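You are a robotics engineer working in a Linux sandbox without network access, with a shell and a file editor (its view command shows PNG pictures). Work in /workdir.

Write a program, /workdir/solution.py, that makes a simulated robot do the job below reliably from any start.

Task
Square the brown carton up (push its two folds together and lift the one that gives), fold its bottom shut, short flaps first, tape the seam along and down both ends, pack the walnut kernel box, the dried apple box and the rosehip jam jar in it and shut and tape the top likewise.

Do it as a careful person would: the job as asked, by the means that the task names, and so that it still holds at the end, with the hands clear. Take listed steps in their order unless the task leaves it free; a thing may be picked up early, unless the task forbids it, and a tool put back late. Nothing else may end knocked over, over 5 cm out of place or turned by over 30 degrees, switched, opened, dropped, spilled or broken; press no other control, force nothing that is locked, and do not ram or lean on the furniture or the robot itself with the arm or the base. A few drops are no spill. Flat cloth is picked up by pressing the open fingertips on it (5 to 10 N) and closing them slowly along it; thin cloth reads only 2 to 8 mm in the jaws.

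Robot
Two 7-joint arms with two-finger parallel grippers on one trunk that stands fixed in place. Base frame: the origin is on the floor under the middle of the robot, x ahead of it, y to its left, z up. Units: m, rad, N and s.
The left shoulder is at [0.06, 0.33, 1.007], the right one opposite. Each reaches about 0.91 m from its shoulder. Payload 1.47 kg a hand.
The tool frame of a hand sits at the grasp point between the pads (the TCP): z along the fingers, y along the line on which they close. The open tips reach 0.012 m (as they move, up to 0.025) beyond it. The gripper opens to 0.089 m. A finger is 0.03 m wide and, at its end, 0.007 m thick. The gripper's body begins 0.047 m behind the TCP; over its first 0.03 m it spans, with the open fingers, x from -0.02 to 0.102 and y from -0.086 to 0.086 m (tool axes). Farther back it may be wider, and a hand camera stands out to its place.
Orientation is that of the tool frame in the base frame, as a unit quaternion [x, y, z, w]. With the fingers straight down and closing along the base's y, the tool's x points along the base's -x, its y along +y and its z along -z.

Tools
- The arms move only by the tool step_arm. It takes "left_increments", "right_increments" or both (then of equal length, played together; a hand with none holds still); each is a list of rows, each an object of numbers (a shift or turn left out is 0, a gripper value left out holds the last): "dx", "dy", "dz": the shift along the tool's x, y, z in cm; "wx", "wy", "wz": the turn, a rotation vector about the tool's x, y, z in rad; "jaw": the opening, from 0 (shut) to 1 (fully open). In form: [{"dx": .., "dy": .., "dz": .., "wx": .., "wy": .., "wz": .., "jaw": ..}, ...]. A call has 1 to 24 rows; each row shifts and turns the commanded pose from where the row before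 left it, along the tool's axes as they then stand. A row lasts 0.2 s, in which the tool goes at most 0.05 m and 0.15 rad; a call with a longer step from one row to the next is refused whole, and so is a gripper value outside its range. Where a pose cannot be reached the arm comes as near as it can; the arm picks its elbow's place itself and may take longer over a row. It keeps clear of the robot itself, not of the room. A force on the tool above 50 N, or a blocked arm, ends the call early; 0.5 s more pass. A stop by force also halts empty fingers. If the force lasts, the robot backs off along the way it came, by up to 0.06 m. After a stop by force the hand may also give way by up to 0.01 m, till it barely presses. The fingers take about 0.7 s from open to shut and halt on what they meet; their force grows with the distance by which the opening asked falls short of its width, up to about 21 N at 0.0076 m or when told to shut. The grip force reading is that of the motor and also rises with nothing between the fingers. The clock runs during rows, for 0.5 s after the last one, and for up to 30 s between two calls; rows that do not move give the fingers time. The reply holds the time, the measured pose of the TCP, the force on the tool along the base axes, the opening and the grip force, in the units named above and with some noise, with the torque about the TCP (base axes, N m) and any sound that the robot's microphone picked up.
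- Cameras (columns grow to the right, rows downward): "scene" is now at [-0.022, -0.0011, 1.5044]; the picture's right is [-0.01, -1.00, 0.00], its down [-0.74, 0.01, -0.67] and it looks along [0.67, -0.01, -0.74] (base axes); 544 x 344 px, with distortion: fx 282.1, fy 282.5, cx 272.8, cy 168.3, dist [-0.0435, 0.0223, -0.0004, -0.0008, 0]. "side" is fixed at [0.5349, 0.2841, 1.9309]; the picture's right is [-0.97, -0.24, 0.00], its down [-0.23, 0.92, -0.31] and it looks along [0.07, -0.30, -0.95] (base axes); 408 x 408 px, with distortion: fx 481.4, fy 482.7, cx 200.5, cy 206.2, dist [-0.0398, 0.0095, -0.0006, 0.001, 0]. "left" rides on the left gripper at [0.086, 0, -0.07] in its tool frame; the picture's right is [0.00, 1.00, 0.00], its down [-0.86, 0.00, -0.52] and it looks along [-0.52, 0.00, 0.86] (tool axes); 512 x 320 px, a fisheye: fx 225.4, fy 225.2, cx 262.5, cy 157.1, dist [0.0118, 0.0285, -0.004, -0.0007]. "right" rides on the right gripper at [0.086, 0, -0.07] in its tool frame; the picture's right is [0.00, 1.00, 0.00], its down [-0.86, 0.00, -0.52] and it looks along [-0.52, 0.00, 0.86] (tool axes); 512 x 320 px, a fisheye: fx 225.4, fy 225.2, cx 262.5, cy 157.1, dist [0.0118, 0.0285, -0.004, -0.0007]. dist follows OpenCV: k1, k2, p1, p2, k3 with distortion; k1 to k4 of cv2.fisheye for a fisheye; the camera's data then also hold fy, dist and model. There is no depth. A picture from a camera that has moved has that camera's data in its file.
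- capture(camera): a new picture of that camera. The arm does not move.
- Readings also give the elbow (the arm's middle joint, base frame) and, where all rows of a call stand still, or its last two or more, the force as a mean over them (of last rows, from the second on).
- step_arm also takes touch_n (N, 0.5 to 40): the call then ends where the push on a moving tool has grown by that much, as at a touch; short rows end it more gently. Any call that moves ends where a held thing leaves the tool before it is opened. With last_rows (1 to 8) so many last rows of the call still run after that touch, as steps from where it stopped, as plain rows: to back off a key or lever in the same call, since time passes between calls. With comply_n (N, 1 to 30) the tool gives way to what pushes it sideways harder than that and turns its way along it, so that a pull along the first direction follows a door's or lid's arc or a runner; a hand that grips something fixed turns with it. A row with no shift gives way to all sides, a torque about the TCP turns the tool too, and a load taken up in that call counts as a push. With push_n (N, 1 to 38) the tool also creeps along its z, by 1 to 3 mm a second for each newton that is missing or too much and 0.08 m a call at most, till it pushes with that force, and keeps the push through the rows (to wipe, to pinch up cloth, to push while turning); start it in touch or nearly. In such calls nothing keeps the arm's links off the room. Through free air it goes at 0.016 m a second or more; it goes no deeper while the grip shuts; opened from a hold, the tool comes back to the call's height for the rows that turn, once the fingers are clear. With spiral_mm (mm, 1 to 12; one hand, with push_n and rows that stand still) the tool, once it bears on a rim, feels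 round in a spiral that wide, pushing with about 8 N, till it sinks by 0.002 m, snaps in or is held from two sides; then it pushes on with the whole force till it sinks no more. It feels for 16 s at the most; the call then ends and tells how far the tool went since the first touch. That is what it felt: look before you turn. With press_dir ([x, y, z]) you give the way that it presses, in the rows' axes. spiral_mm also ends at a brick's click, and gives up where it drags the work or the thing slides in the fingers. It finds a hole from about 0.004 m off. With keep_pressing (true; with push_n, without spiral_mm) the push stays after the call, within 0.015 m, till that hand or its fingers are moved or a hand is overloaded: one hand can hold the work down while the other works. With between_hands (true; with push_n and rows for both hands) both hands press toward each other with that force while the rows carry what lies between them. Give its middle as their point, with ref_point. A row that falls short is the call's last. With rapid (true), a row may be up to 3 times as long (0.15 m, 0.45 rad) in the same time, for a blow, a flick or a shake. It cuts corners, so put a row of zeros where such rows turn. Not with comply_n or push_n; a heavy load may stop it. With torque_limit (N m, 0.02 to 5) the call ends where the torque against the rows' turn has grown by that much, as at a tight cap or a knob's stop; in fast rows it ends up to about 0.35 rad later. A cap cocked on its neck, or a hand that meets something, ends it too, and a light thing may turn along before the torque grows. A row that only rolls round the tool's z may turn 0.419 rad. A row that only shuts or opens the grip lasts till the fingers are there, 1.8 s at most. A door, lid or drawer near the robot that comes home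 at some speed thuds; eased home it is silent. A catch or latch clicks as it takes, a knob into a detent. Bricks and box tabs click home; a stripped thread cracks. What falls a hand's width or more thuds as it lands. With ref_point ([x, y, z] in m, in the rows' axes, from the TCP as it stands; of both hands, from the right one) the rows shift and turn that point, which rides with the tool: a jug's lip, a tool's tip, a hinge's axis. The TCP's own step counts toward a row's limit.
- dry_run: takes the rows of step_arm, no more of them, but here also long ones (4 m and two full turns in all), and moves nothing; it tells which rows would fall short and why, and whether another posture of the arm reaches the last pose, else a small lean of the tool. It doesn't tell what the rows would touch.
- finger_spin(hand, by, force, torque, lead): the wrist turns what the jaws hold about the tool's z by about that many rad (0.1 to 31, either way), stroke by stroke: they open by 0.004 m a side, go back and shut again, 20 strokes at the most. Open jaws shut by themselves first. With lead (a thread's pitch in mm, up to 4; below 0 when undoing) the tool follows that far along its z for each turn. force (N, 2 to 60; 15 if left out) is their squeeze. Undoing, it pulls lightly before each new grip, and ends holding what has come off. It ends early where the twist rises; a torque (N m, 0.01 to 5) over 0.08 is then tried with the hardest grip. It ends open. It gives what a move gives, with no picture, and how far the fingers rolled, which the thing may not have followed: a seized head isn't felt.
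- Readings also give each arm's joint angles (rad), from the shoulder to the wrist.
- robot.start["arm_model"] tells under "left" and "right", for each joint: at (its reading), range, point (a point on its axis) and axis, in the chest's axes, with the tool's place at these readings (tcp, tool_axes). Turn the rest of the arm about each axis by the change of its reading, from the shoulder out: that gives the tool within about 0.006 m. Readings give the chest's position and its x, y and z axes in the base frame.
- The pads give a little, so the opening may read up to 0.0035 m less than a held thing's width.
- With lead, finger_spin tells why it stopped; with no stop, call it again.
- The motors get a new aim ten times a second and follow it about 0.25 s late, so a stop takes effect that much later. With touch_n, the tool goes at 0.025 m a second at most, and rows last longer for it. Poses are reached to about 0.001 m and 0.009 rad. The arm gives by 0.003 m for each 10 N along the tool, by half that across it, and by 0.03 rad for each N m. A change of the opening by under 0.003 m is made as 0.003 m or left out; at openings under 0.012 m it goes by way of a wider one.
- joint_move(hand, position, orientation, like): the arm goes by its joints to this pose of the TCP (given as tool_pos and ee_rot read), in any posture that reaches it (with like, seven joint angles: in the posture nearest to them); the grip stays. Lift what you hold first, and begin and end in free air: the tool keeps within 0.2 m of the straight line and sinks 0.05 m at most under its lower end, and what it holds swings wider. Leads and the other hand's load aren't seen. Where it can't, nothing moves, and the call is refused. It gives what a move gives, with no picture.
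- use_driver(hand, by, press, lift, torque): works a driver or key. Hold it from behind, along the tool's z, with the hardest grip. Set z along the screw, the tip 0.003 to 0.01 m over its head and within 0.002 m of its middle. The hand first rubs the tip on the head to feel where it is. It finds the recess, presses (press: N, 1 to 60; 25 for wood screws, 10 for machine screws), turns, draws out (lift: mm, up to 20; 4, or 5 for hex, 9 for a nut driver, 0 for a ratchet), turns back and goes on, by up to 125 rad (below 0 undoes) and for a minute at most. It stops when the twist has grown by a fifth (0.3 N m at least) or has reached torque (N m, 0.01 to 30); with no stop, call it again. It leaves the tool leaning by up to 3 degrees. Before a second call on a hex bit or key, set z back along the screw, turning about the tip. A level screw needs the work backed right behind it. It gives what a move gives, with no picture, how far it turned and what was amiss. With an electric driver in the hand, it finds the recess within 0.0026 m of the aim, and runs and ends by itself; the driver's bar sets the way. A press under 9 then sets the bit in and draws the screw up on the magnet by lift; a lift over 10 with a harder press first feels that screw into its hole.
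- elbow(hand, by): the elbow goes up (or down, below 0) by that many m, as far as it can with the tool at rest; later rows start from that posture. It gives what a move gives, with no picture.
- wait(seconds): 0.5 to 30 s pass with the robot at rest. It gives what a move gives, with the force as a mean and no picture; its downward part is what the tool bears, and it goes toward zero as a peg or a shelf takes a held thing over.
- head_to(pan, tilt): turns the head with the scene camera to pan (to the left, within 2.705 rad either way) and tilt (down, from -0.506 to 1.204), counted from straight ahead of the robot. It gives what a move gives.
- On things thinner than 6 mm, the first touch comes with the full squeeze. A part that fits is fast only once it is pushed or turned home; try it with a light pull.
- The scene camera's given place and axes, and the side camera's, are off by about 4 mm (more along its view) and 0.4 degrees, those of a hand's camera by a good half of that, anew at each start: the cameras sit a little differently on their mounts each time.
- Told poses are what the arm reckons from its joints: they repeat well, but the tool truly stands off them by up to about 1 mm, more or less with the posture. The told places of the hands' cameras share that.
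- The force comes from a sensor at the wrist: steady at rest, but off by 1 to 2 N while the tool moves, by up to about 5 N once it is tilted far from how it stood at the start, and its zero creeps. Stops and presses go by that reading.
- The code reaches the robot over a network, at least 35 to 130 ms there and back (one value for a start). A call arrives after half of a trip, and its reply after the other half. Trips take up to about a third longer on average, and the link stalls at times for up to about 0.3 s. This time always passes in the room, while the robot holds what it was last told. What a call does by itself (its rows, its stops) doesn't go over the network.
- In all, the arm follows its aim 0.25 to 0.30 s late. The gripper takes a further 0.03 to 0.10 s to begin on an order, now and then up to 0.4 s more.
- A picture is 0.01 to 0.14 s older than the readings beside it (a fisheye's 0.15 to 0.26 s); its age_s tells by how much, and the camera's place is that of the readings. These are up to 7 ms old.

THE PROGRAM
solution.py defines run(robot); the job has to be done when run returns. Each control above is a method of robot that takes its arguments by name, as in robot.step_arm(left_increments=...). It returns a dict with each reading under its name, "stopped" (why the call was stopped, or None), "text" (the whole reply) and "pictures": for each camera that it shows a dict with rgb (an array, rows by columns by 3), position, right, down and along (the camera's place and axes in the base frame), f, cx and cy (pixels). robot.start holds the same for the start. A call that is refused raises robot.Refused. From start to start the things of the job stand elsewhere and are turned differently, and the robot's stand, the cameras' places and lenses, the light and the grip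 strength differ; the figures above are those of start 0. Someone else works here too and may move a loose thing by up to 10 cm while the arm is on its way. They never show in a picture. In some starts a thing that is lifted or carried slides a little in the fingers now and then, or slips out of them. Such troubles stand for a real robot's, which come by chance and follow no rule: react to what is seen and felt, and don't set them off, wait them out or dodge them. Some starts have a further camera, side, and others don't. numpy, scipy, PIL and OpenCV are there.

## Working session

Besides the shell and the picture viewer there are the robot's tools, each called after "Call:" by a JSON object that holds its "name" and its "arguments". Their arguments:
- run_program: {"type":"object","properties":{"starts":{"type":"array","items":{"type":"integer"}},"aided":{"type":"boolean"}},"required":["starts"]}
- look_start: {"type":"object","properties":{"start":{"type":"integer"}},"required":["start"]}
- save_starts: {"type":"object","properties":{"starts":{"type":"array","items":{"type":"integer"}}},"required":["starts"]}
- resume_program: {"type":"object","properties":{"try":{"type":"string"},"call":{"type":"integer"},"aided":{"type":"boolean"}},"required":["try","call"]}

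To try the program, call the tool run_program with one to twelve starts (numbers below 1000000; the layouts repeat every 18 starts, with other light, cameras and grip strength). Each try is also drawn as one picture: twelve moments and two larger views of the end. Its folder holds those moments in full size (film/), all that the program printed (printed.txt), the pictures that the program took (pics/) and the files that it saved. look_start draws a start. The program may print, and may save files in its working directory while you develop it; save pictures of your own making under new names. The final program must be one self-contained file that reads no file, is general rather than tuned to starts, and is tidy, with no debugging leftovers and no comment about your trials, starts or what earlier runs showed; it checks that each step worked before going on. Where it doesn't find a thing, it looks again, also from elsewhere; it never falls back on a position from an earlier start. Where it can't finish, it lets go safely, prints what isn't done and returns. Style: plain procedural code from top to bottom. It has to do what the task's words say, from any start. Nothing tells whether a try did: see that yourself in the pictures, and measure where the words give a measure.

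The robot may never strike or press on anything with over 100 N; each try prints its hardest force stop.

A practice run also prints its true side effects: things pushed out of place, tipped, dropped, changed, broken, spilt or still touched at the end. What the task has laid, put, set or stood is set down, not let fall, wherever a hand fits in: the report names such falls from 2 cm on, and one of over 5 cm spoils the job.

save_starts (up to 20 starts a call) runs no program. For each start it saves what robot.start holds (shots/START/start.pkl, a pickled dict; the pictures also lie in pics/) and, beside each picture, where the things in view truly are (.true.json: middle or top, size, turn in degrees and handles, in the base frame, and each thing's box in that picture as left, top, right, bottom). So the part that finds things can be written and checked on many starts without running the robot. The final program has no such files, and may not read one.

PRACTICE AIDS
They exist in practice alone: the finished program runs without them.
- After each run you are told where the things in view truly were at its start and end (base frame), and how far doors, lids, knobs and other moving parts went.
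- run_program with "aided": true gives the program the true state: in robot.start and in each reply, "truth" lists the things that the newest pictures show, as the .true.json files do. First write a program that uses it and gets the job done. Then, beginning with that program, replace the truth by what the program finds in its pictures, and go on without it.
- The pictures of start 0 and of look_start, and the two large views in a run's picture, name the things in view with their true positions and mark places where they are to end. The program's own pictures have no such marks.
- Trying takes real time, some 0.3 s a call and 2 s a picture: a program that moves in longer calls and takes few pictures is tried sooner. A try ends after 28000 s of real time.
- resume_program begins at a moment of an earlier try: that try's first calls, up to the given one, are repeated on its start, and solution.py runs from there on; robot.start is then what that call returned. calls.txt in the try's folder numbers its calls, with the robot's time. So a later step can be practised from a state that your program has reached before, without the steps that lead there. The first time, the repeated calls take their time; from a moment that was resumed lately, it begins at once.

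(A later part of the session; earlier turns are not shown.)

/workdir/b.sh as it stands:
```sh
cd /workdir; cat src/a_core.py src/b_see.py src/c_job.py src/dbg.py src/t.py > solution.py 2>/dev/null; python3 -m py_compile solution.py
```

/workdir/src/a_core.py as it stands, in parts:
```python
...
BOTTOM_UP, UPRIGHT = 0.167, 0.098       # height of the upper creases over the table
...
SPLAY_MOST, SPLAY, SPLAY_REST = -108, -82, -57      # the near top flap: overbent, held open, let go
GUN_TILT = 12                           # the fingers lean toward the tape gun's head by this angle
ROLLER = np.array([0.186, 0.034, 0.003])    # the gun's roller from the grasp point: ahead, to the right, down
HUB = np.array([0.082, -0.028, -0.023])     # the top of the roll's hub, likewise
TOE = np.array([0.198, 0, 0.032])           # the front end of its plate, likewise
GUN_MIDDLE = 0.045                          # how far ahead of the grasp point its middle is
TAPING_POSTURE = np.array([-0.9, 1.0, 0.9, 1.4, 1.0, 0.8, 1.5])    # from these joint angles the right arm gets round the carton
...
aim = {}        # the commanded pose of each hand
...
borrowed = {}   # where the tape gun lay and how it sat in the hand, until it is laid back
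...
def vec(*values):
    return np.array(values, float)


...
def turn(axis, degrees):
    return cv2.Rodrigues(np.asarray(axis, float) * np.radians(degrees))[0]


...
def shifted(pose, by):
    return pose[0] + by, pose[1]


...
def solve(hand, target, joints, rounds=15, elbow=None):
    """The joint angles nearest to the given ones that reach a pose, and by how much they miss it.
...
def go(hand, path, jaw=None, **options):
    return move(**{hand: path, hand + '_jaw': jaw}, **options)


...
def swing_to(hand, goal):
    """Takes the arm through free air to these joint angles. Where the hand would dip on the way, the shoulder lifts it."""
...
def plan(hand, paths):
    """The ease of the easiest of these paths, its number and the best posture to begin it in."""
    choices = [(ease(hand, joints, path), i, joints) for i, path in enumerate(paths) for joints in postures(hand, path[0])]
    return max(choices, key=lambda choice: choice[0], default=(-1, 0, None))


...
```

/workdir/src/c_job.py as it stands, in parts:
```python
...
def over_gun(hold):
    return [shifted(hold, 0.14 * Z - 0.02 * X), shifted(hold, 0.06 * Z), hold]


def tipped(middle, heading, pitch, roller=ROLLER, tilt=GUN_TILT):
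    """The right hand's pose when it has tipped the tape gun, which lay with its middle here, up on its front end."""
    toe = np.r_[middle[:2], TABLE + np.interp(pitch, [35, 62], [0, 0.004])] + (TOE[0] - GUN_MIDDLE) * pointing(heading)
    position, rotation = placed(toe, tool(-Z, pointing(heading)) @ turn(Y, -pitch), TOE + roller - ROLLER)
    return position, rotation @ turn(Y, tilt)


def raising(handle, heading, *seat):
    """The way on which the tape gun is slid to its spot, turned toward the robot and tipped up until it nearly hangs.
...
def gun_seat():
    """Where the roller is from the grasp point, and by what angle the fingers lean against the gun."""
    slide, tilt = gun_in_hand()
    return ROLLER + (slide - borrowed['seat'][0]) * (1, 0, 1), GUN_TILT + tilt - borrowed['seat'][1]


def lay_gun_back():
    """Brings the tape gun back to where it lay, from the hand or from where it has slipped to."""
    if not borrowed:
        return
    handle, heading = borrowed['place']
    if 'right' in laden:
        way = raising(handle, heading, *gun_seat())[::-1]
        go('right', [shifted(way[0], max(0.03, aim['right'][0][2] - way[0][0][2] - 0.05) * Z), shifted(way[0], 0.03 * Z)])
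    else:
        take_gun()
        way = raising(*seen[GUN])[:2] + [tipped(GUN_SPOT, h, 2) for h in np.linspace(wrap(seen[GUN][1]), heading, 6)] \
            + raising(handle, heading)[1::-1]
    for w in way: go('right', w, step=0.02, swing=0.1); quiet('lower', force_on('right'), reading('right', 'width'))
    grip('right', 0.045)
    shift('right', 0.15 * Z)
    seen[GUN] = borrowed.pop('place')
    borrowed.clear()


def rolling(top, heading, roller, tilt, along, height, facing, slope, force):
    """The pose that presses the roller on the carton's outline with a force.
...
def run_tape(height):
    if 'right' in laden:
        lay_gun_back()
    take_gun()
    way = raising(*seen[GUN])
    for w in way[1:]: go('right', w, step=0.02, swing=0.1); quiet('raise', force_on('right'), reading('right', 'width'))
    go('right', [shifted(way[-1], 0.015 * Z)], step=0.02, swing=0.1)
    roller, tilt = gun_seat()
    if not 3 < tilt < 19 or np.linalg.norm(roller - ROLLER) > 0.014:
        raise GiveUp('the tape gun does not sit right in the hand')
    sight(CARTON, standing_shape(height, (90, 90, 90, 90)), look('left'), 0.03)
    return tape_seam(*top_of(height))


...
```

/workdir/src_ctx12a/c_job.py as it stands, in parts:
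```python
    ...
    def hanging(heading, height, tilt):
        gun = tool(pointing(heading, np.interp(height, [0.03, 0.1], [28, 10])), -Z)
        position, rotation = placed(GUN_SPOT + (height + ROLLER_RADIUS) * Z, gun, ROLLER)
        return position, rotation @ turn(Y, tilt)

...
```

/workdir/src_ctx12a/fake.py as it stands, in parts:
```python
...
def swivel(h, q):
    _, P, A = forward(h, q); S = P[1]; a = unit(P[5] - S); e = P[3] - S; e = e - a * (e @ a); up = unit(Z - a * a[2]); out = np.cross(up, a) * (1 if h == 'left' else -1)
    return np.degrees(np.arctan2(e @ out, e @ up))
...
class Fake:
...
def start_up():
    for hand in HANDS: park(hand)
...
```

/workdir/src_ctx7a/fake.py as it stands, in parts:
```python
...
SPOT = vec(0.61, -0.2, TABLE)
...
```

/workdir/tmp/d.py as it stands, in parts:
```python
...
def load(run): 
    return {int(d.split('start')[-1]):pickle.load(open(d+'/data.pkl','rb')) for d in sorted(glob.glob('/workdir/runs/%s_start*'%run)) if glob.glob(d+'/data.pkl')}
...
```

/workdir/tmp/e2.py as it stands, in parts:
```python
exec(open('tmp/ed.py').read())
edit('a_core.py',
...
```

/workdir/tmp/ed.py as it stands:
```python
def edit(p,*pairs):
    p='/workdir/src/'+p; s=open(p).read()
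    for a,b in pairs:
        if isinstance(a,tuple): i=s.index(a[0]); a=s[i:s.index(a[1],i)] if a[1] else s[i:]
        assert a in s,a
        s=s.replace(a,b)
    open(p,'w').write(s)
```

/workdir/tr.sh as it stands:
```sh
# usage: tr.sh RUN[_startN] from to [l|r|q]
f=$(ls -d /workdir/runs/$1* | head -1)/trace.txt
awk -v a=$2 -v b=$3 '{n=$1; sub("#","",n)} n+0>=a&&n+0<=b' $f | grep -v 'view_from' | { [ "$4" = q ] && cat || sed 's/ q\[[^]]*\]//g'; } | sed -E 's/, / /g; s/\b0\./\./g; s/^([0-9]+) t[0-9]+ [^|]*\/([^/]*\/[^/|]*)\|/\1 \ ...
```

```bash
cd /workdir; sh tr.sh 088_start58 1 70 q | sed -E 's/\|[^|]*\|/|/' | grep -v "look:\|^#.*raise\|^#.*heard" | cut -c1-135
```

```text
#3 see tape/run_tape/take_gun/find tape gun (.678 -.539 2) q1.61 moved 1  
4 run_tape:1322/take_gun:1184 | [.659 -.539 .913] F[.2 .4 -.3] w0.0000 q[-1.2 .8 1.1 1.6 -.7 1.0 .0]
5 run_tape:1322/take_gun:1185 | [.678 -.54 .832] F[.5 .1 .1] w0.0447 q[-1.0 .9 .9 1.6 -.8 .9 .1]
#7 see tape/run_tape/take_gun/confirm tape gun (.676 -.539 2) q1.51 moved 2 err -0 -0 -.2 
8 run_tape:1322/take_gun:1187 | [.677 -.539 .772] F[.2 .2 .3] w0.0447 q[-1.0 1.0 .9 1.6 -.9 .8 .1]
9 take_gun:1188/take:340 | [.676 -.539 .772] F[1.3 .8 1.0] w0.0219 q[-1.0 1.0 .9 1.6 -.9 .8 .1]
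#11 in hand [-.0004 .0026 .0001] 10.8 1.4
12 attempt:469/run_tape:1324 | [.677 -.538 .777] F[-.2 .1 -3.1] w0.0219 q[-1.0 1.0 .9 1.5 -.9 .9 .1]
13 attempt:469/run_tape:1324 | [.637 -.531 .779] F[.9 .1 -3.3] w0.0219 q[-1.1 .9 .9 1.7 -.9 .8 .1]
14 attempt:469/run_tape:1324 | [.637 -.53 .779] F[-.1 .1 -3.0] w0.0219 q[-1.1 .9 .9 1.8 -.9 .8 .2]
15 attempt:469/run_tape:1324 | [.642 -.507 .778] F[.4 -.2 -3.7] w0.0219 q[-.9 .8 .8 1.8 -.9 .8 .8]
16 attempt:469/run_tape:1324 | [.66 -.494 .789] F[.1 .0 -3.7] w0.0219 q[-.8 .8 .7 1.6 -.7 .9 1.2]
17 attempt:469/run_tape:1324 | [.68 -.494 .806] F[.1 -.1 -4.0] w0.0219 q[-.7 .9 .6 1.4 -.6 1.0 1.6]
18 attempt:469/run_tape:1324 | [.691 -.507 .832] F[.1 .2 -3.6] w0.0219 q[-.7 .9 .6 1.3 -.4 1.1 1.9]
19 attempt:469/run_tape:1324 | [.682 -.528 .867] F[.5 .4 -3.7] w0.0219 q[-.9 .8 .7 1.5 -.2 .9 2.0]
20 attempt:469/run_tape:1324 | [.663 -.548 .895] F[.3 -.4 -4.1] w0.0219 q[-1.1 .7 .9 1.6 -.1 .8 1.9]
21 attempt:469/run_tape:1324 | [.641 -.57 .919] F[.2 .5 -2.8] w0.0219 q[-1.4 .7 1.0 1.7 .1 .8 1.7]
22 attempt:469/run_tape:1324 | [.618 -.592 .934] F[.6 -.1 -5.0] w0.0219 q[-1.5 .8 1.1 1.7 .2 .8 1.6]
23 attempt:469/run_tape:1325 | [.618 -.592 .949] F[.6 .5 -4.5] w0.0219 q[-1.5 .8 1.1 1.7 .2 .9 1.6]
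#25 in hand [.0011 .0030 -.0003] 16.1 1.4
#27 see tape/run_tape carton (.614 -.203 53) q0.36 moved 4 err -2 -8 .1 bb=90 bt=3 fb=90 lb=90 lw=88 rb=90
28 run_tape:1330/tape_seam:1264 | [.822 -.363 1.042] F[.5 .2 -4.5] w0.0219 q[-.9 1.2 1.2 1.2 .4 .8 1.8]
29 run_tape:1330/tape_seam:1265 | [.821 -.363 1.043] F[.6 .2 -4.4] w0.0219 q[-.8 1.0 .9 1.1 .8 .9 1.6]
#31 in hand [.0013 .0029 .0002] 16.2 1.6
32 run_tape:1330/tape_seam:1267 | [.805 -.351 1.008] F[.6 -.3 -4.5] w0.0219 q[-.7 1.0 .8 1.2 .8 1.0 1.8]
33 run_tape:1330/tape_seam:1268 | [.805 -.351 1.008] F[.4 -.3 -4.5] w0.0219 q[-.7 1.0 .8 1.2 .8 1.0 1.8]
34 tape_seam:1272/bear:1255 | [.782 -.334 1.012] F[2.4 -2.8 -4.7] w0.0219 q[-.8 .9 .8 1.4 .8 .9 1.7]
#34 bear [-.102 -.0570 0 114 5.5] [2.0 -2.5 -.200] .0219
35 tape_seam:1272/bear:1255 | [.78 -.334 1.012] F[3.8 -2.6 -4.0] w0.0219 q[-.8 .9 .8 1.4 .8 .9 1.7]
#35 bear [-.102 -.0570 0 114 5.5] [3.4 -2.3 .500] .0219
36 tape_seam:1272/bear:1255 | [.779 -.334 1.013] F[4.3 -3.3 -4.0] w0.0219 q[-.8 .9 .9 1.4 .8 .9 1.7]
#36 bear [-.102 -.0570 0 114 5.5] [3.9 -3.0 .500] .0219
37 tape_seam:1272/bear:1255 | [.779 -.333 1.033] F[3.3 -3.2 -4.9] w0.0225 q[-.8 .8 .8 1.4 .8 .9 1.8]
#37 bear [-.102 -.0360 0 114 5.5] [2.9 -2.9 -.400] .0225
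38 tape_seam:1272/bear:1255 | [.778 -.333 1.033] F[4.3 -3.3 -4.3] w0.0225 q[-.8 .8 .9 1.4 .8 .9 1.8]
#38 bear [-.102 -.0360 0 114 5.5] [3.9 -3.0 .200] .0225
39 tape_seam:1272/bear:1255 | [.778 -.333 1.054] F[3.7 -2.9 -4.1] w0.0225 q[-.8 .8 .9 1.4 .8 .9 1.8]
#39 bear [-.102 -.0150 0 114 5.5] [3.3 -2.6 .400] .0225
40 tape_seam:1272/bear:1255 | [.778 -.332 1.054] F[4.2 -3.2 -4.1] w0.0225 q[-.8 .8 .9 1.4 .8 .9 1.8]
#40 bear [-.102 -.0150 0 114 5.5] [3.8 -2.9 .400] .0225
#42 in hand [.0010 .0014 .0010] 15.5 1.5
43 run_tape:1330/tape_seam:1280 | [.737 -.301 1.098] F[-.1 .3 -4.8] w0.0219 q[-1.0 .6 1.0 1.6 1.0 .8 1.5]
44 run_tape:1330/tape_seam:1280 | [.685 -.261 1.119] F[.1 .1 -4.5] w0.0219 q[-1.3 .3 1.3 1.9 1.3 .7 1.1]
45 run_tape:1330/tape_seam:1280 | [.682 -.258 1.117] F[.4 .4 -4.5] w0.0219 q[-1.3 .3 1.3 1.9 1.3 .7 1.1]
#45 corner [.0000 .700 .0000] .0219
46 tape_seam:1284/bear:1255 | [.681 -.257 1.112] F[.3 .0 6.3] w0.0219 q[-1.3 .3 1.3 1.9 1.3 .7 1.1]
#46 bear [-.0920 .0020 90 80 9] [-.100 .300 10.8] .0219
47 tape_seam:1284/bear:1255 | [.681 -.257 1.112] F[.3 .1 4.3] w0.0219 q[-1.3 .3 1.3 1.9 1.3 .7 1.1]
#47 bear [-.0920 .0020 90 80 9] [-.100 .400 8.8] .0219
48 tape_seam:1284/bear:1255 | [.658 -.241 1.111] F[1.4 -.5 5.4] w0.0219 q[-1.4 .2 1.4 2.0 1.4 .8 1.1]
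#48 bear [-.0450 .0020 90 85 9] [1.000 -.200 9.9] .0219
49 tape_seam:1284/bear:1255 | [.64 -.228 1.109] F[1.1 -.4 6.3] w0.0219 q[-1.7 .1 1.7 2.1 1.5 .9 1.2]
#49 bear [-.0050 .0020 90 90 9] [.700 -.100 10.8] .0219
50 tape_seam:1284/bear:1255 | [.64 -.228 1.109] F[1.3 -.2 4.3] w0.0219 q[-1.7 .1 1.7 2.1 1.5 .9 1.2]
#50 bear [-.0050 .0020 90 90 9] [.900 .1000 8.8] .0219
51 run_tape:1330/tape_seam:1285 | [.64 -.227 1.109] F[.0 -.8 4.6] w0.0219 q[-1.7 .1 1.7 2.1 1.5 .9 1.2]
52 tape_seam:1286/hold_down:1235 | [.64 -.228 1.109] F[.7 -.2 4.6] w0.0219 q[-1.7 .1 1.7 2.1 1.5 .9 1.2]
53 tape_seam:1286/hold_down:1236 | [.64 -.228 1.109] F[.7 -.1 4.2] w0.0219 q[-1.7 .1 1.7 2.1 1.5 .9 1.2]
54 tape_seam:1286/hold_down:1237 | [.639 -.227 1.109] F[.8 -.1 3.7] w0.0219 q[-1.7 .1 1.7 2.1 1.5 .9 1.2]
55 tape_seam:1286/hold_down:1238 | [.639 -.227 1.109] F[.8 -.1 3.7] w0.0219 q[-1.7 .1 1.7 2.1 1.5 .9 1.2]
56 tape_seam:1288/bear:1255 | [.574 -.18 1.112] F[1.0 -.5 2.2] w0.0219 q[-2.0 .5 2.2 2.3 1.4 .4 1.0]
#56 bear [.0400 .0020 90 80 8] [.600 -.200 6.7] .0219
57 tape_seam:1288/bear:1255 | [.574 -.179 1.112] F[.4 -.9 4.2] w0.0219 q[-2.0 .5 2.2 2.3 1.4 .4 1.0]
#57 bear [.0400 .0020 90 80 8] [.0000 -.600 8.7] .0219
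58 tape_seam:1288/bear:1255 | [.483 -.111 1.098] F[.8 -.2 2.3] w0.0219 q[-2.2 .6 2.7 2.5 2.3 .2 .1]
#58 bear [.0850 .0020 90 60 8] [.400 .1000 6.8] .0219
59 tape_seam:1288/bear:1255 | [.483 -.111 1.098] F[.6 -.2 3.2] w0.0219 q[-2.2 .6 2.7 2.5 2.3 .2 .1]
#59 bear [.0850 .0020 90 60 8] [.200 .1000 7.7] .0219
60 run_tape:1330/tape_seam:1289 | [.41 -.058 1.057] F[.4 .0 -4.7] w0.0219 q[-2.4 .6 3.1 2.7 3.1 .3 -.9]
61 attempt:476/withdraw:456 | [.41 -.057 1.16] F[.6 .1 -4.9] w0.0219 q[-2.4 .7 3.1 2.4 3.1 .0 -.9]
#63 in hand [.0058 .0029 -.0005] 17.5 1.4
64 run_tape:1321/lay_gun_back:1206 | [.593 -.522 1.117] F[.3 -.4 -4.8] w0.0219 q[-.9 1.1 1.7 .5 2.4 -1.6 -1.1]
#66 in hand [.0059 .0026 .0002] 18.5 1.3
67 run_tape:1321/lay_gun_back:1206 | [.593 -.523 1.116] F[-.4 -.3 -4.5] w0.0219 q[-.8 1.1 1.7 .4 2.4 -1.6 -1.1]
#69 in hand [.0064 .0029 -.0003] 18.8 1.4
70 run_tape:1321/lay_gun_back:1206 | [.592 -.524 1.115] F[.1 .0 -4.0] w0.0219 q[-.8 1.1 1.7 .4 2.4 -1.6 -1.1]
```

```bash
cd /workdir && for s in 55 61 64 65 66; do grep -B1 -A12 "corner" runs/086_start$s/trace.txt | grep "tape_seam" | sed -E 's/.*\| (\[[^]]*\]) F.* q(\[[^]]*\])$/\1 \2/; s/, / /g' | awk -v s=$s '{gsub(/[][]/,""); if ($1<0.47) print s,$0}' | awk '{k=int(NR); print}' | awk 'NR%4==1' | cut -c1-70; done; grep -h "in hand" runs/086_start55/trace.txt | awk '{printf "%s %s; ", $1, $(NF-1)}'
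```

```text
55 0.392 -0.042 1.026 -2.4 0.6 3.1 2.8 3.1 0.6 -1.0
55 0.407 -0.054 1.03 -2.2 0.6 2.8 2.8 3.0 0.5 -1.1
55 0.399 -0.056 0.958 -2.3 0.4 2.9 2.9 3.0 0.8 -1.0
55 0.398 -0.055 0.968 -1.9 0.5 2.4 2.8 2.9 0.5 -0.5
55 0.405 -0.061 0.936 -2.0 0.3 2.5 2.9 2.9 1.0 -1.1
61 0.394 -0.044 1.024 -2.1 0.6 2.8 2.8 3.0 0.6 -1.1
61 0.397 -0.047 0.979 -2.0 0.5 2.6 2.9 3.0 0.8 -1.1
61 0.408 -0.056 0.959 -2.0 0.4 2.5 2.9 2.9 0.9 -1.1
64 0.398 -0.045 1.024 -2.1 0.6 2.8 2.8 3.0 0.6 -1.1
64 0.411 -0.055 1.005 -2.1 0.5 2.7 2.8 2.9 0.7 -1.0
64 0.403 -0.054 0.959 -2.0 0.4 2.6 2.9 2.8 0.9 -1.0
65 0.392 -0.051 1.025 -2.1 0.6 2.7 2.8 2.9 0.6 -1.0
65 0.406 -0.062 0.983 -2.1 0.5 2.6 2.9 2.8 0.8 -1.0
65 0.403 -0.056 0.936 -2.0 0.3 2.5 2.9 2.8 1.0 -1.0
66 0.39 -0.05 1.025 -2.1 0.6 2.7 2.8 2.9 0.6 -1.1
66 0.403 -0.06 1.005 -2.1 0.6 2.6 2.9 2.8 0.7 -1.0
66 0.404 -0.05 0.962 -2.0 0.4 2.6 2.9 2.9 0.9 -1.1
#126 11.6; #133 41.8; #140 12.5; #145 12.0; #155 12.2; #415 11.5; #422 41.8; #429 14.2; #434 12.0; #445 12.8; #488 11.6; #495 41.5; #502 13.6; #507 13.0; #516 13.0; #587 11.2; #593 29.4; #600 9.8; #605 9.2; #616 9.9; 
```

```bash
cd /workdir && cat > tmp/f14.py <<'E'
exec(open('src/fake.py').read())
R=Fake(8); start_up()
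end=0.102
q0=vec(-2.1,.6,2.8,2.8,3.0,.6,-1.1); print('swivel',swivel('right',q0))
for H in (BOTTOM_UP,UPRIGHT):
 for slope in (32,38):
  for tilt in (-4,0,4,8,13,17):
    top=SPOT+H*Z; p=rolling(top,54,ROLLER,tilt,end+0.012,-0.012,180,slope,0); out=[]
    for e in (10,25,40,55):
        q,m=solve('right',p,q0,80,e); out.append('e%d q1 %.1f q3 %.2f q4 %.2f q5 %.2f q6 %.1f%s'%(e,q[0],q[2],q[3],q[4],q[5],'!' if m>1e-3 else ''))
    print('%.2f s%d t%d'%(H,slope,tilt),' | '.join(out))
E
python3 tmp/f14.py
```

```text
swivel 12.799814299844646
0.17 s32 t-4 e10 q1 -2.3 q3 2.79 q4 2.88 q5 2.49 q6 0.9 | e25 q1 -1.9 q3 2.38 q4 2.85 q5 2.49 q6 0.8 | e40 q1 -1.7 q3 2.12 q4 2.82 q5 2.53 q6 0.6 | e55 q1 -1.5 q3 1.94 q4 2.78 q5 2.62 q6 0.5
0.17 s32 t0 e10 q1 -2.3 q3 2.82 q4 2.88 q5 2.61 q6 0.8 | e25 q1 -1.9 q3 2.43 q4 2.85 q5 2.64 q6 0.7 | e40 q1 -1.7 q3 2.16 q4 2.82 q5 2.70 q6 0.6 | e55 q1 -1.5 q3 1.97 q4 2.79 q5 2.80 q6 0.5
0.17 s32 t4 e10 q1 -2.3 q3 2.84 q4 2.86 q5 2.74 q6 0.7 | e25 q1 -1.9 q3 2.47 q4 2.84 q5 2.80 q6 0.6 | e40 q1 -1.7 q3 2.19 q4 2.82 q5 2.88 q6 0.6 | e55 q1 -1.5 q3 1.99 q4 2.80 q5 2.99 q6 0.5
0.17 s32 t8 e10 q1 -2.2 q3 2.86 q4 2.84 q5 2.89 q6 0.6 | e25 q1 -1.9 q3 2.49 q4 2.83 q5 2.96 q6 0.6 | e40 q1 -1.7 q3 2.21 q4 2.82 q5 3.06 q6 0.6 | e55 q1 -1.5 q3 2.00 q4 2.81 q5 3.16 q6 0.5
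0.17 s32 t13 e10 q1 -2.2 q3 2.87 q4 2.81 q5 3.09 q6 0.6 | e25 q1 -1.9 q3 2.51 q4 2.81 q5 3.19 q6 0.6 | e40 q1 -1.7 q3 2.24 q4 2.82 q5 3.28 q6 0.6 | e55 q1 -1.5 q3 2.03 q4 2.84 q5 3.37 q6 0.6
0.17 s32 t17 e10 q1 -2.2 q3 2.87 q4 2.80 q5 3.26 q6 0.5 | e25 q1 -1.9 q3 2.52 q4 2.81 q5 3.37 q6 0.5 | e40 q1 -1.7 q3 2.25 q4 2.83 q5 3.46 q6 0.6 | e55 q1 -1.5 q3 2.06 q4 2.85 q5 3.52 q6 0.7
0.17 s38 t-4 e10 q1 -2.4 q3 2.81 q4 2.86 q5 2.44 q6 0.9 | e25 q1 -2.0 q3 2.41 q4 2.83 q5 2.44 q6 0.7 | e40 q1 -1.7 q3 2.16 q4 2.79 q5 2.49 q6 0.6 | e55 q1 -1.6 q3 1.98 q4 2.75 q5 2.59 q6 0.5
0.17 s38 t0 e10 q1 -2.4 q3 2.84 q4 2.84 q5 2.54 q6 0.8 | e25 q1 -2.0 q3 2.46 q4 2.81 q5 2.58 q6 0.7 | e40 q1 -1.7 q3 2.20 q4 2.78 q5 2.65 q6 0.5 | e55 q1 -1.6 q3 2.01 q4 2.75 q5 2.78 q6 0.4
0.17 s38 t4 e10 q1 -2.3 q3 2.86 q4 2.83 q5 2.66 q6 0.7 | e25 q1 -2.0 q3 2.50 q4 2.80 q5 2.73 q6 0.6 | e40 q1 -1.7 q3 2.23 q4 2.77 q5 2.83 q6 0.5 | e55 q1 -1.6 q3 2.02 q4 2.75 q5 2.98 q6 0.4
0.17 s38 t8 e10 q1 -2.3 q3 2.87 q4 2.80 q5 2.79 q6 0.6 | e25 q1 -2.0 q3 2.52 q4 2.78 q5 2.89 q6 0.5 | e40 q1 -1.7 q3 2.25 q4 2.76 q5 3.02 q6 0.5 | e55 q1 -1.6 q3 2.04 q4 2.76 q5 3.17 q6 0.5
0.17 s38 t13 e10 q1 -2.3 q3 2.88 q4 2.76 q5 2.98 q6 0.5 | e25 q1 -1.9 q3 2.53 q4 2.75 q5 3.12 q6 0.4 | e40 q1 -1.7 q3 2.26 q4 2.76 q5 3.27 q6 0.5 | e55 q1 -1.6 q3 2.06 q4 2.78 q5 3.41 q6 0.5
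0.17 s38 t17 e10 q1 -2.2 q3 2.88 q4 2.73 q5 3.15 q6 0.4 | e25 q1 -1.9 q3 2.54 q4 2.74 q5 3.31 q6 0.4 | e40 q1 -1.7 q3 2.28 q4 2.76 q5 3.46 q6 0.5 | e55 q1 -1.6 q3 2.09 q4 2.79 q5 3.58 q6 0.6
0.10 s32 t-4 e10 q1 -2.0 q3 2.34 q4 2.91 q5 2.48 q6 1.2 | e25 q1 -1.6 q3 1.88 q4 2.88 q5 2.43 q6 1.0 | e40 q1 -1.4 q3 1.71 q4 2.85 q5 2.41 q6 0.9 | e55 q1 -1.4 q3 1.61 q4 2.81 q5 2.43 q6 0.7
0.10 s32 t0 e10 q1 -2.0 q3 2.48 q4 2.92 q5 2.60 q6 1.1 | e25 q1 -1.6 q3 1.99 q4 2.89 q5 2.56 q6 1.0 | e40 q1 -1.5 q3 1.77 q4 2.86 q5 2.56 q6 0.8 | e55 q1 -1.4 q3 1.65 q4 2.83 q5 2.58 q6 0.7
0.10 s32 t4 e10 q1 -2.1 q3 2.58 q4 2.92 q5 2.73 q6 1.0 | e25 q1 -1.6 q3 2.08 q4 2.90 q5 2.71 q6 0.9 | e40 q1 -1.5 q3 1.83 q4 2.88 q5 2.71 q6 0.8 | e55 q1 -1.4 q3 1.68 q4 2.85 q5 2.74 q6 0.7
0.10 s32 t8 e10 q1 -2.1 q3 2.64 q4 2.92 q5 2.87 q6 0.9 | e25 q1 -1.7 q3 2.15 q4 2.90 q5 2.86 q6 0.9 | e40 q1 -1.5 q3 1.88 q4 2.88 q5 2.86 q6 0.8 | e55 q1 -1.4 q3 1.71 q4 2.87 q5 2.89 q6 0.7
0.10 s32 t13 e10 q1 -2.1 q3 2.68 q4 2.90 q5 3.04 q6 0.8 | e25 q1 -1.7 q3 2.21 q4 2.90 q5 3.05 q6 0.8 | e40 q1 -1.5 q3 1.93 q4 2.89 q5 3.06 q6 0.8 | e55 q1 -1.4 q3 1.75 q4 2.89 q5 3.08 q6 0.8
0.10 s32 t17 e10 q1 -2.0 q3 2.71 q4 2.89 q5 3.19 q6 0.8 | e25 q1 -1.7 q3 2.24 q4 2.89 q5 3.21 q6 0.8 | e40 q1 -1.5 q3 1.97 q4 2.90 q5 3.22 q6 0.8 | e55 q1 -1.4 q3 1.78 q4 2.90 q5 3.23 q6 0.8
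0.10 s38 t-4 e10 q1 -2.1 q3 2.44 q4 2.89 q5 2.44 q6 1.1 | e25 q1 -1.7 q3 1.97 q4 2.86 q5 2.40 q6 1.0 | e40 q1 -1.5 q3 1.78 q4 2.83 q5 2.38 q6 0.8 | e55 q1 -1.4 q3 1.67 q4 2.79 q5 2.41 q6 0.6
0.10 s38 t0 e10 q1 -2.2 q3 2.57 q4 2.90 q5 2.55 q6 1.0 | e25 q1 -1.7 q3 2.07 q4 2.87 q5 2.52 q6 0.9 | e40 q1 -1.5 q3 1.85 q4 2.84 q5 2.53 q6 0.8 | e55 q1 -1.4 q3 1.71 q4 2.80 q5 2.58 q6 0.6
0.10 s38 t4 e10 q1 -2.2 q3 2.64 q4 2.90 q5 2.67 q6 0.9 | e25 q1 -1.7 q3 2.16 q4 2.87 q5 2.66 q6 0.8 | e40 q1 -1.5 q3 1.90 q4 2.84 q5 2.68 q6 0.7 | e55 q1 -1.4 q3 1.74 q4 2.81 q5 2.74 q6 0.6
0.10 s38 t8 e10 q1 -2.2 q3 2.69 q4 2.89 q5 2.79 q6 0.9 | e25 q1 -1.8 q3 2.22 q4 2.86 q5 2.81 q6 0.8 | e40 q1 -1.6 q3 1.95 q4 2.84 q5 2.85 q6 0.7 | e55 q1 -1.5 q3 1.78 q4 2.82 q5 2.91 q6 0.6
0.10 s38 t13 e10 q1 -2.2 q3 2.73 q4 2.86 q5 2.96 q6 0.7 | e25 q1 -1.8 q3 2.28 q4 2.85 q5 3.00 q6 0.7 | e40 q1 -1.6 q3 2.00 q4 2.85 q5 3.05 q6 0.7 | e55 q1 -1.4 q3 1.81 q4 2.84 q5 3.12 q6 0.7
0.10 s38 t17 e10 q1 -2.1 q3 2.75 q4 2.84 q5 3.10 q6 0.7 | e25 q1 -1.8 q3 2.31 q4 2.84 q5 3.16 q6 0.7 | e40 q1 -1.5 q3 2.03 q4 2.85 q5 3.22 q6 0.7 | e55 q1 -1.4 q3 1.84 q4 2.85 q5 3.27 q6 0.7
```

```bash
cd /workdir && cat > tmp/e3.py <<'E'
exec(open('tmp/ed.py').read())
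edit('a_core.py',
("GUN_TILT = 12                           # the fingers lean toward the tape gun's head by this angle",
 "LYING_TILT, GUN_TILT = 12, 3            # the fingers lean toward the tape gun's head: as it lies, as it hangs"),
("TOE = np.array([0.198, 0, 0.032])","TOE = np.array([0.193, 0, 0.032])"),
)
edit('c_job.py',
("np.interp(pitch, [35, 62], [0, 0.004])","np.interp(pitch, [45, 62], [0, 0.002])"),
("""TOE + roller - ROLLER)
    return position, rotation @ turn(Y, tilt)""","""TOE + roller - ROLLER)
    return position, rotation @ turn(Y, np.interp(pitch, [10, 45], [LYING_TILT, tilt]))"""),
("GUN_TILT + tilt - borrowed['seat'][1]","LYING_TILT + tilt - borrowed['seat'][1]"),
("""        way = raising(handle, heading, *gun_seat())[::-1]
        go('right', [shifted(way[0], max(0.03, aim['right'][0][2] - way[0][0][2] - 0.05) * Z), shifted(way[0], 0.03 * Z)])
""","""        hanging = raising(handle, heading)[-1]
        over = shifted(hanging, max(0.02, aim['right'][0][2] - hanging[0][2]) * Z)
        swing_to('right', solve('right', over, TAPING_POSTURE, 60, 42)[0])
        go('right', shifted(hanging, 0.04 * Z))
        way = raising(handle, heading, *gun_seat())[::-1]
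"""),
("if not 3 < tilt < 19 or","if not -4 < tilt < 11 or"),
)
E
python3 tmp/e3.py; sh b.sh; grep -n "GUN_TILT" src/*.py | cut -c1-150
```

```text
src/a_core.py:34:LYING_TILT, GUN_TILT = 12, 3            # the fingers lean toward the tape gun's head: as it lies, as it hangs
src/a_core.py:378:        spots.append(turn(Y, -GUN_TILT) @ TOE)
src/c_job.py:267:def tipped(middle, heading, pitch, roller=ROLLER, tilt=GUN_TILT):
src/c_job.py:383:    top, roller, tilt = top.copy(), ROLLER, GUN_TILT
src/fake.py:19:    s = np.array(s); s[n0:, :3] = s[n0:, :3] @ turn(Y, GUN_TILT)
```

Call:
{"name": "resume_program", "arguments": {"try": "086_start58", "call": 116, "aided": true}}

```text
start 58: the program ran to its end; ended at 393 s after 102 calls; force stops 0; side effects: none; picture: runs/089_start58/film.png
truly, at the start (base frame, m): brown carton middle [0.643, -0.194, 0.742], turned -84.0 degrees; walnut kernel box middle [0.707, 0.196, 0.769], turned 2.0 degrees; brown carton inside top [0.601, -0.198, 0.813], turned -84.0 degrees; dried apple box middle [0.71, 0.101, 0.767], turned 7.0 degrees; rosehip jam jar middle [0.704, 0.288, 0.781], turned 12.0 degrees; brown carton left bottom flap middle [0.56, -0.172, 0.748], turned to 0.0 degrees (shut 90.0, open 0.0); brown carton front bottom flap middle [0.56, -0.203, 0.742], turned to 0.0 degrees (shut 90.0, open 0.0); brown carton back bottom flap middle [0.574, -0.342, 0.751], turned to 0.0 degrees (shut 90.0, open 0.0); brown carton left wall middle [0.64, -0.164, 0.748], turned to 2.0 degrees (shut 90.0, open 0.0); brown carton back wall middle [0.657, -0.333, 0.751], turned to 178.0 degrees (shut 90.0, open 0.0); brown carton left top flap middle [0.719, -0.156, 0.748], turned to 0.0 degrees (shut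 90.0, open 0.0); brown carton front top flap middle [0.726, -0.185, 0.742], turned to 0.0 degrees (shut 90.0, open 0.0)
truly, at the end (base frame, m): brown carton middle [0.566, -0.255, 0.859], turned -36.0 degrees; walnut kernel box middle [0.707, 0.196, 0.769], turned 2.0 degrees; brown carton inside top [0.608, -0.197, 0.901], turned -36.0 degrees; dried apple box middle [0.71, 0.101, 0.767], turned 7.0 degrees; rosehip jam jar middle [0.704, 0.288, 0.781], turned 12.0 degrees; brown carton left wall middle [0.527, -0.139, 0.859], turned to 87.7 degrees (shut 90.0, open 0.0); brown carton left bottom flap middle [0.555, -0.161, 0.903], turned to 90.0 degrees (shut 90.0, open 0.0); brown carton front bottom flap middle [0.587, -0.226, 0.907], turned to 90.3 degrees (shut 90.0, open 0.0); brown carton back bottom flap middle [0.633, -0.171, 0.907], turned to 90.3 degrees (shut 90.0, open 0.0); brown carton left top flap middle [0.527, -0.139, 0.779], turned to 0.0 degrees (shut 90.0, open 0.0); brown carton back wall middle [0.654, -0.142, 0.859], turned to 92.3 degrees (shut 90.0, open 0.0); blue tape gun middle [0.725, -0.52, 0.769], turned 2.0 degrees; brown carton right bottom flap middle [0.664, -0.236, 0.903], turned to 89.9 degrees (shut 90.0, open 0.0); brown carton front top flap middle [0.566, -0.255, 0.775], turned to 0.5 degrees (shut 90.0, open 0.0); brown carton right wall middle [0.693, -0.258, 0.859], turned to 87.7 degrees (shut 90.0, open 0.0); brown carton right top flap middle [0.692, -0.258, 0.779], turned to -0.0 degrees (shut 90.0, open 0.0)
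truly, parts that move: brown carton left bottom flap turns from 90 (shut) to 0 (open) degrees: 0 at the start, 0 to 90 on the way, 90 at the end; brown carton front bottom flap turns from 90 (shut) to 0 (open) degrees: 0 at the start, 0 to 90.3 on the way, 90.3 at the end; brown carton back bottom flap turns from 90 (shut) to 0 (open) degrees: 0 at the start, 0 to 90.3 on the way, 90.3 at the end; brown carton left wall turns from 90 (shut) to 0 (open) degrees: 2 at the start, 2 to 87.7 on the way, 87.7 at the end; brown carton back wall turns from 90 (shut) to 0 (open) degrees: 178 at the start, 92.3 to 178 on the way, 92.3 at the end; brown carton left top flap turns from 90 (shut) to 0 (open) degrees: 0 at the start, 0 to 0 on the way, 0 at the end; brown carton front top flap turns from 90 (shut) to 0 (open) degrees: 0 at the start, -0.6 to 0.7 on the way, 0.5 at the end; brown carton right bottom flap turns from 90 (shut) to 0 (open) degrees: 90 at the start, 89.9 to 90 on the way, 89.9 at the end
#102 gun [[0.682 -0.540 0.772] 0.726]
#102 DONE
```

```bash
cd /workdir && grep "^#" runs/089_start58/trace.txt | grep -v "heard" | sed 's/0\././g' | cut -c1-75 | awk '{printf "%s | ", $0} END{print ""}' | fold -w 4000; sh tr.sh 089_start58 58 82 q | sed -E 's/\|[^|]*\|/|/' | grep -v "look:\|^#" | cut -c1-135 | awk 'NR%2'; python3 tmp/tl.py 089
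```

```text
#3 see tape/run_tape/take_gun/find tape gun (.677 -.539 1) q1.63 moved 1 er | #7 see tape/run_tape/take_gun/confirm tape gun (.676 -.539 2) q1.49 moved 1 | #11 in hand [.0006 .0026 .0011] 1.5 1.4 | #12 raise [-.200 .400 -3.7] .0219 | #13 raise [.300 .400 -3.0] .0219 | #14 raise [.100 -.100 -3.2] .0219 | #15 raise [.0000 -.200 -3.0] .0219 | #16 raise [.100 -.100 -3.1] .0219 | #17 raise [-.100 .300 -2.8] .0219 | #18 raise [.100 .100 -2.2] .0219 | #19 raise [.900 .400 -1.100] .0219 | #20 raise [1.000 .300 -.800] .0219 | #21 raise [.700 .500 -2.7] .0219 | #22 raise [.200 -.300 -4.2] .0219 | #25 in hand [-.0024 .0030 .0029] 2.6 1.5 | #27 see tape/run_tape carton (.613 -.204 53) q.36 moved 4 err -3 -7 .4 bb=9 | #31 in hand [-.0029 .0031 .0030] 3.0 1.4 | #34 bear [-.102 -.0570 0 114 5.5] [2.1 -1.100 -.400] .0219 | #35 bear [-.102 -.0570 0 114 5.5] [3.9 -2.9 .1000] .0219 | #36 bear [-.102 -.0360 0 114 5.5] [3.2 -2.3 -.800] .0219 | #37 bear [-.102 -.0360 0 114 5.5] [3.7 -2.3 -.700] .0225 | #38 bear [-.102 -.0360 0 114 5.5] [4.2 -3.3 -.200] .0225 | #39 bear [-.102 -.0150 0 114 5.5] [3.8 -3.0 -.300] .0225 | #41 in hand [-.0024 .0016 .0026] 3.0 1.4 | #44 corner [.100 .0000 -.400] .0219 | #45 bear [-.0920 .0020 90 80 9] [-.600 -.100 12.1] .0219 | #46 bear [-.0920 .0020 90 80 9] [-.200 .200 9.2] .0219 | #47 bear [-.0450 .0020 90 85 9] [.800 -.700 1.7] .0219 | #48 bear [-.0450 .0020 90 85 9] [.400 -.600 7.8] .0219 | #49 bear [-.0050 .0020 90 90 9] [.800 -.500 8.6] .0219 | #55 bear [.0400 .0020 90 80 8] [.300 -.500 6.9] .0219 | #56 bear [.0850 .0020 90 60 8] [.300 .100 6.2] .0219 | #57 bear [.0850 .0020 90 60 8] [-.300 -.100 8.0] .0219 | #59 corner [-.1000 .100 -.600] .0219 | #60 bear [.102 -.0120 180 32 5.5] [-5.0 4.0 .600] .0225 | #61 bear [.102 -.0120 180 32 5.5] [-4.0 3.3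 -.500] .0225 | #62 bear [.102 -.0350 180 32 5.5] [-4.4 3.2 .800] .0225 | #63 bear [.102 -.0570 180 32 5.5] [-4.0 2.9 .400] .0225 | #73 in hand [-.0028 .0025 .0024] 1.9 1.4 | #74 lower [.400 .200 -4.6] .0219 | #75 lower [.0000 .400 -4.8] .0219 | #76 lower [.300 .200 -4.4] .0219 | #77 lower [.100 .0000 -4.7] .0219 | #78 lower [.100 -.100 -4.6] .0219 | #79 lower [.500 .300 -4.8] .0219 | #80 lower [.0000 .200 -4.6] .0219 | #81 lower [.600 .300 -4.2] .0219 | #82 lower [-.100 .500 -4.5] .0219 | #83 lower [.300 .200 -4.2] .0219 | #84 lower [.100 .600 -4.2] .0219 | #85 lower [-.100 .300 -3.0] .0219 | #97 see tape/well_taped carton (.612 -.203 54) q.24 moved 2 err -2 -4 .3 bb | #97 tape [.339 .553 .673 1.040 .909 1.107 1.048] | #97 tape [.932 .831 .791 1.069 1.021 1.004 1.091] | #102 see find tape gun (.682 -.540 1) q1.60 moved 7 err 2 0 -1.3  | 
58 run_tape:1333/tape_seam:1292 | [.405 -.057 1.044] F[.0 .0 -4.4] w0.0219 q[-2.2 .6 2.7 2.8 2.7 .6 -.8]
60 tape_seam:1298/bear:1258 | [.406 -.059 1.026] F[-4.8 4.1 -4.1] w0.0225 q[-2.1 .6 2.6 2.8 2.7 .7 -.9]
62 tape_seam:1298/bear:1258 | [.405 -.058 1.004] F[-4.2 3.3 -3.9] w0.0225 q[-2.1 .5 2.6 2.9 2.7 .7 -1.0]
64 run_tape:1333/tape_seam:1299 | [.395 -.05 .977] F[.3 .2 -4.7] w0.0225 q[-2.1 .4 2.6 2.9 2.8 .9 -1.0]
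66 run_tape:1333/tape_seam:1302 | [.403 -.056 1.035] F[.3 .2 -4.9] w0.0219 q[-2.0 .7 2.5 2.8 2.7 .5 -.4]
68 attempt:469/lay_gun_back:1207 | [.651 -.285 1.22] F[.3 -.1 -4.4] w0.0219 q[-1.6 .9 1.9 2.0 1.5 .4 .6]
70 attempt:469/lay_gun_back:1207 | [.619 -.589 1.144] F[.2 .4 -4.0] w0.0219 q[-1.6 .6 1.2 1.4 .4 1.2 1.7]
74 attempt:469/lay_gun_back:1214 | [.618 -.592 .925] F[.4 .2 -4.6] w0.0219 q[-1.6 .9 1.1 1.7 .4 .8 1.4]
76 attempt:469/lay_gun_back:1214 | [.661 -.549 .89] F[.3 .2 -4.4] w0.0219 q[-1.2 .7 .8 1.7 .2 .8 1.7]
78 attempt:469/lay_gun_back:1214 | [.689 -.51 .83] F[.1 -.1 -4.6] w0.0219 q[-.7 .8 .5 1.3 -.3 1.0 1.9]
80 attempt:469/lay_gun_back:1214 | [.661 -.497 .79] F[.0 .2 -4.6] w0.0219 q[-.7 .8 .6 1.6 -.7 .9 1.2]
82 attempt:469/lay_gun_back:1214 | [.639 -.53 .78] F[-.1 .5 -4.5] w0.0219 q[-1.0 .8 .8 1.8 -.8 .7 .1]
089_start58 97 l 4-56 | 089_start58 97 r 4-66
```

View /workdir/runs/089_start58/film.png

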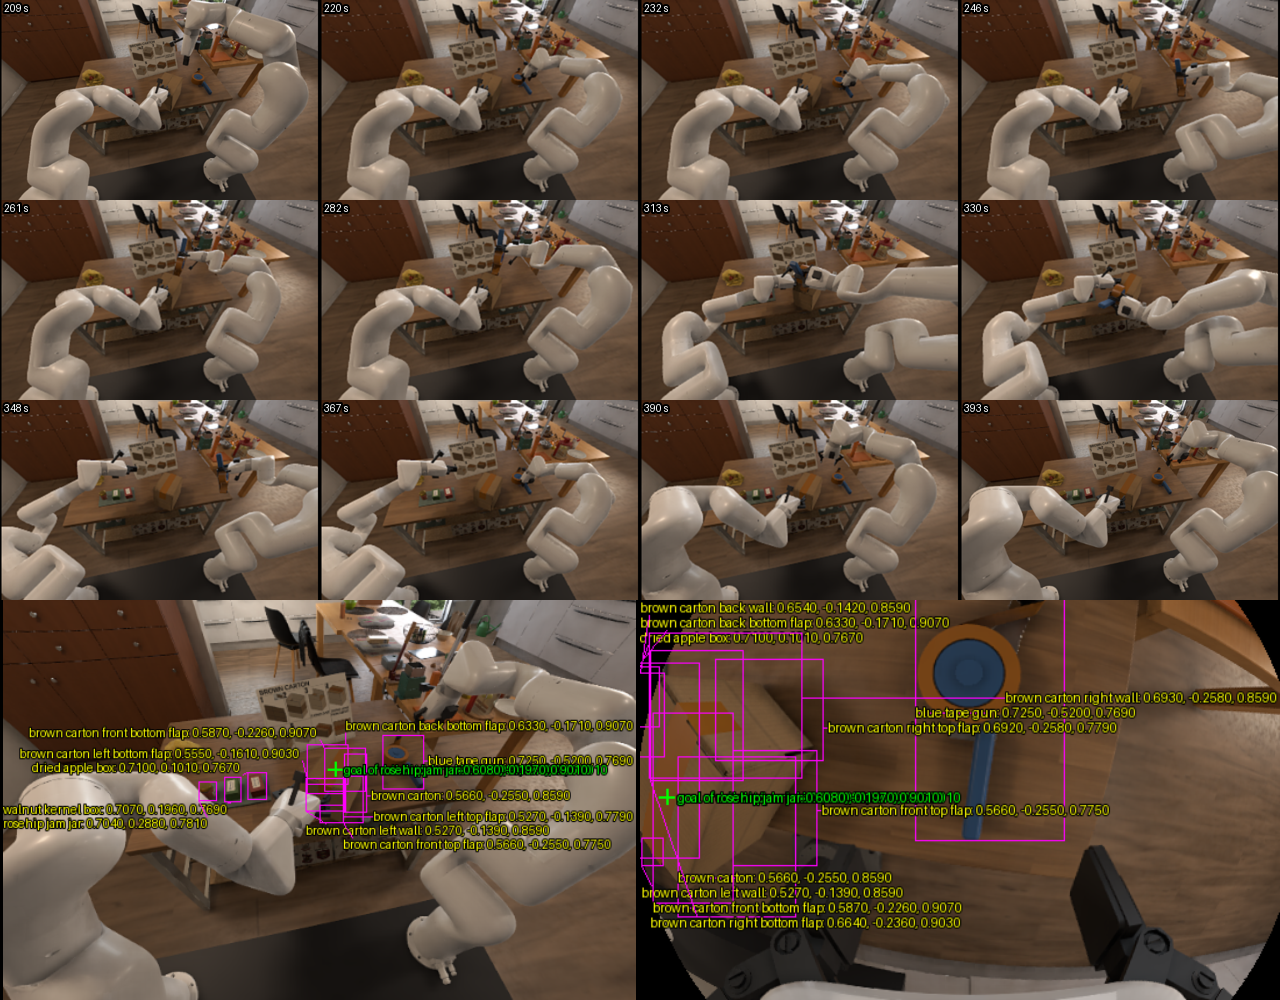

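```bash
cd /workdir && cat > tmp/f15.py <<'E'
exec(open('src/fake.py').read())
R=Fake(8); start_up()
H=pickle.load(open('tmp/homes.pkl','rb'))
for LYING_TILT in (3,6,8,12):
    def std(g,h):
        w=raising(g,h); return plan('right',[over_gun(w[0])+w])
    print(LYING_TILT,[round(float(std(vec(*H[k][0][:2],.772)+d*X,H[k][1])[0]),2) for k in (8,13,3,1) for d in (0,0.02)])
E
python3 tmp/f15.py; grep -h "see tape/well_taped\|#.* tape \[" runs/086_start6[1345]/trace.txt | cut -c1-100; python3 tmp/p.py 086 63 150 600 320 2 well_taped
```

```text
3 [0.31, -1.0, 0.79, 0.64, 0.77, 0.61, 0.93, 0.82]
6 [0.44, 0.1, 0.86, 0.74, 0.84, 0.7, 0.94, 0.9]
8 [0.51, 0.26, 0.84, 0.8, 0.89, 0.75, 0.94, 0.93]
12 [0.62, 0.43, 0.81, 0.84, 0.84, 0.82, 0.92, 0.91]
#197 see tape/well_taped carton (0.611 -0.202 54) q0.25 moved 2 err -0 -1 -0.3 bb=90 fb=90 lb=90 lw=
#197 tape [0.620 0.721 0.759 0.934 0.940 0.881 0.904]
#197 tape [0.807 0.737 0.622 0.911 0.885 0.871 0.860]
#534 see tape/well_taped carton (0.615 -0.207 53) q0.20 moved 2 err -1 -6 0.1 bb=90 bt=90 fb=90 ft=9
#534 tape [0.662 0.721 0.814 0.953 0.955 1.007 0.909]
#534 tape [0.769 0.740 0.619 0.936 0.872 0.893 0.906]
#202 see tape/well_taped carton (0.612 -0.204 53) q0.21 moved 5 err 2 3 -0.9 bb=90 fb=90 lb=90 lw=88
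#202 tape [0.877 0.916 0.918 0.926 0.889 0.926 0.823]
#202 tape [0.784 0.762 0.667 0.632 0.987 0.901 0.881]
#472 tape [-0.0155 -0.0509 -0.0428 0.0160 0.0354 0.0021 -0.0206]
#198 see tape/well_taped carton (0.612 -0.204 53) q0.28 moved 4 err 0 -0 -0.9 bb=90 fb=90 lb=90 lw=8
#198 tape [0.800 0.844 0.894 0.993 1.015 0.974 0.983]
#198 tape [0.815 0.735 0.593 1.003 0.952 0.920 0.924]
#476 see tape/well_taped carton (0.609 -0.205 52) q0.20 moved 3 err 0 -6 -1.1 bb=90 bt=90 fb=90 ft=9
#476 tape [0.768 0.830 0.882 1.109 1.025 0.976 0.994]
#476 tape [0.822 0.741 0.594 0.994 0.964 1.050 1.004]
#202 see tape/well_taped carton (0.616 -0.203 55) q0.22 moved 3 err -1 -3 0.6 bb=90 fb=90 lb=90 lw=8
#202 tape [0.542 0.676 0.788 1.016 0.969 1.017 0.939]
#202 tape [0.886 0.815 0.733 1.001 0.996 0.960 0.977]
#474 see tape/well_taped carton (0.607 -0.198 53) q0.19 moved 6 err -0 0 0.5 bb=90 bt=90 fb=90 ft=90
#474 tape [0.569 0.658 0.777 0.996 1.031 1.007 0.974]
#474 tape [0.809 0.813 0.736 0.973 0.953 0.975 0.968]
```

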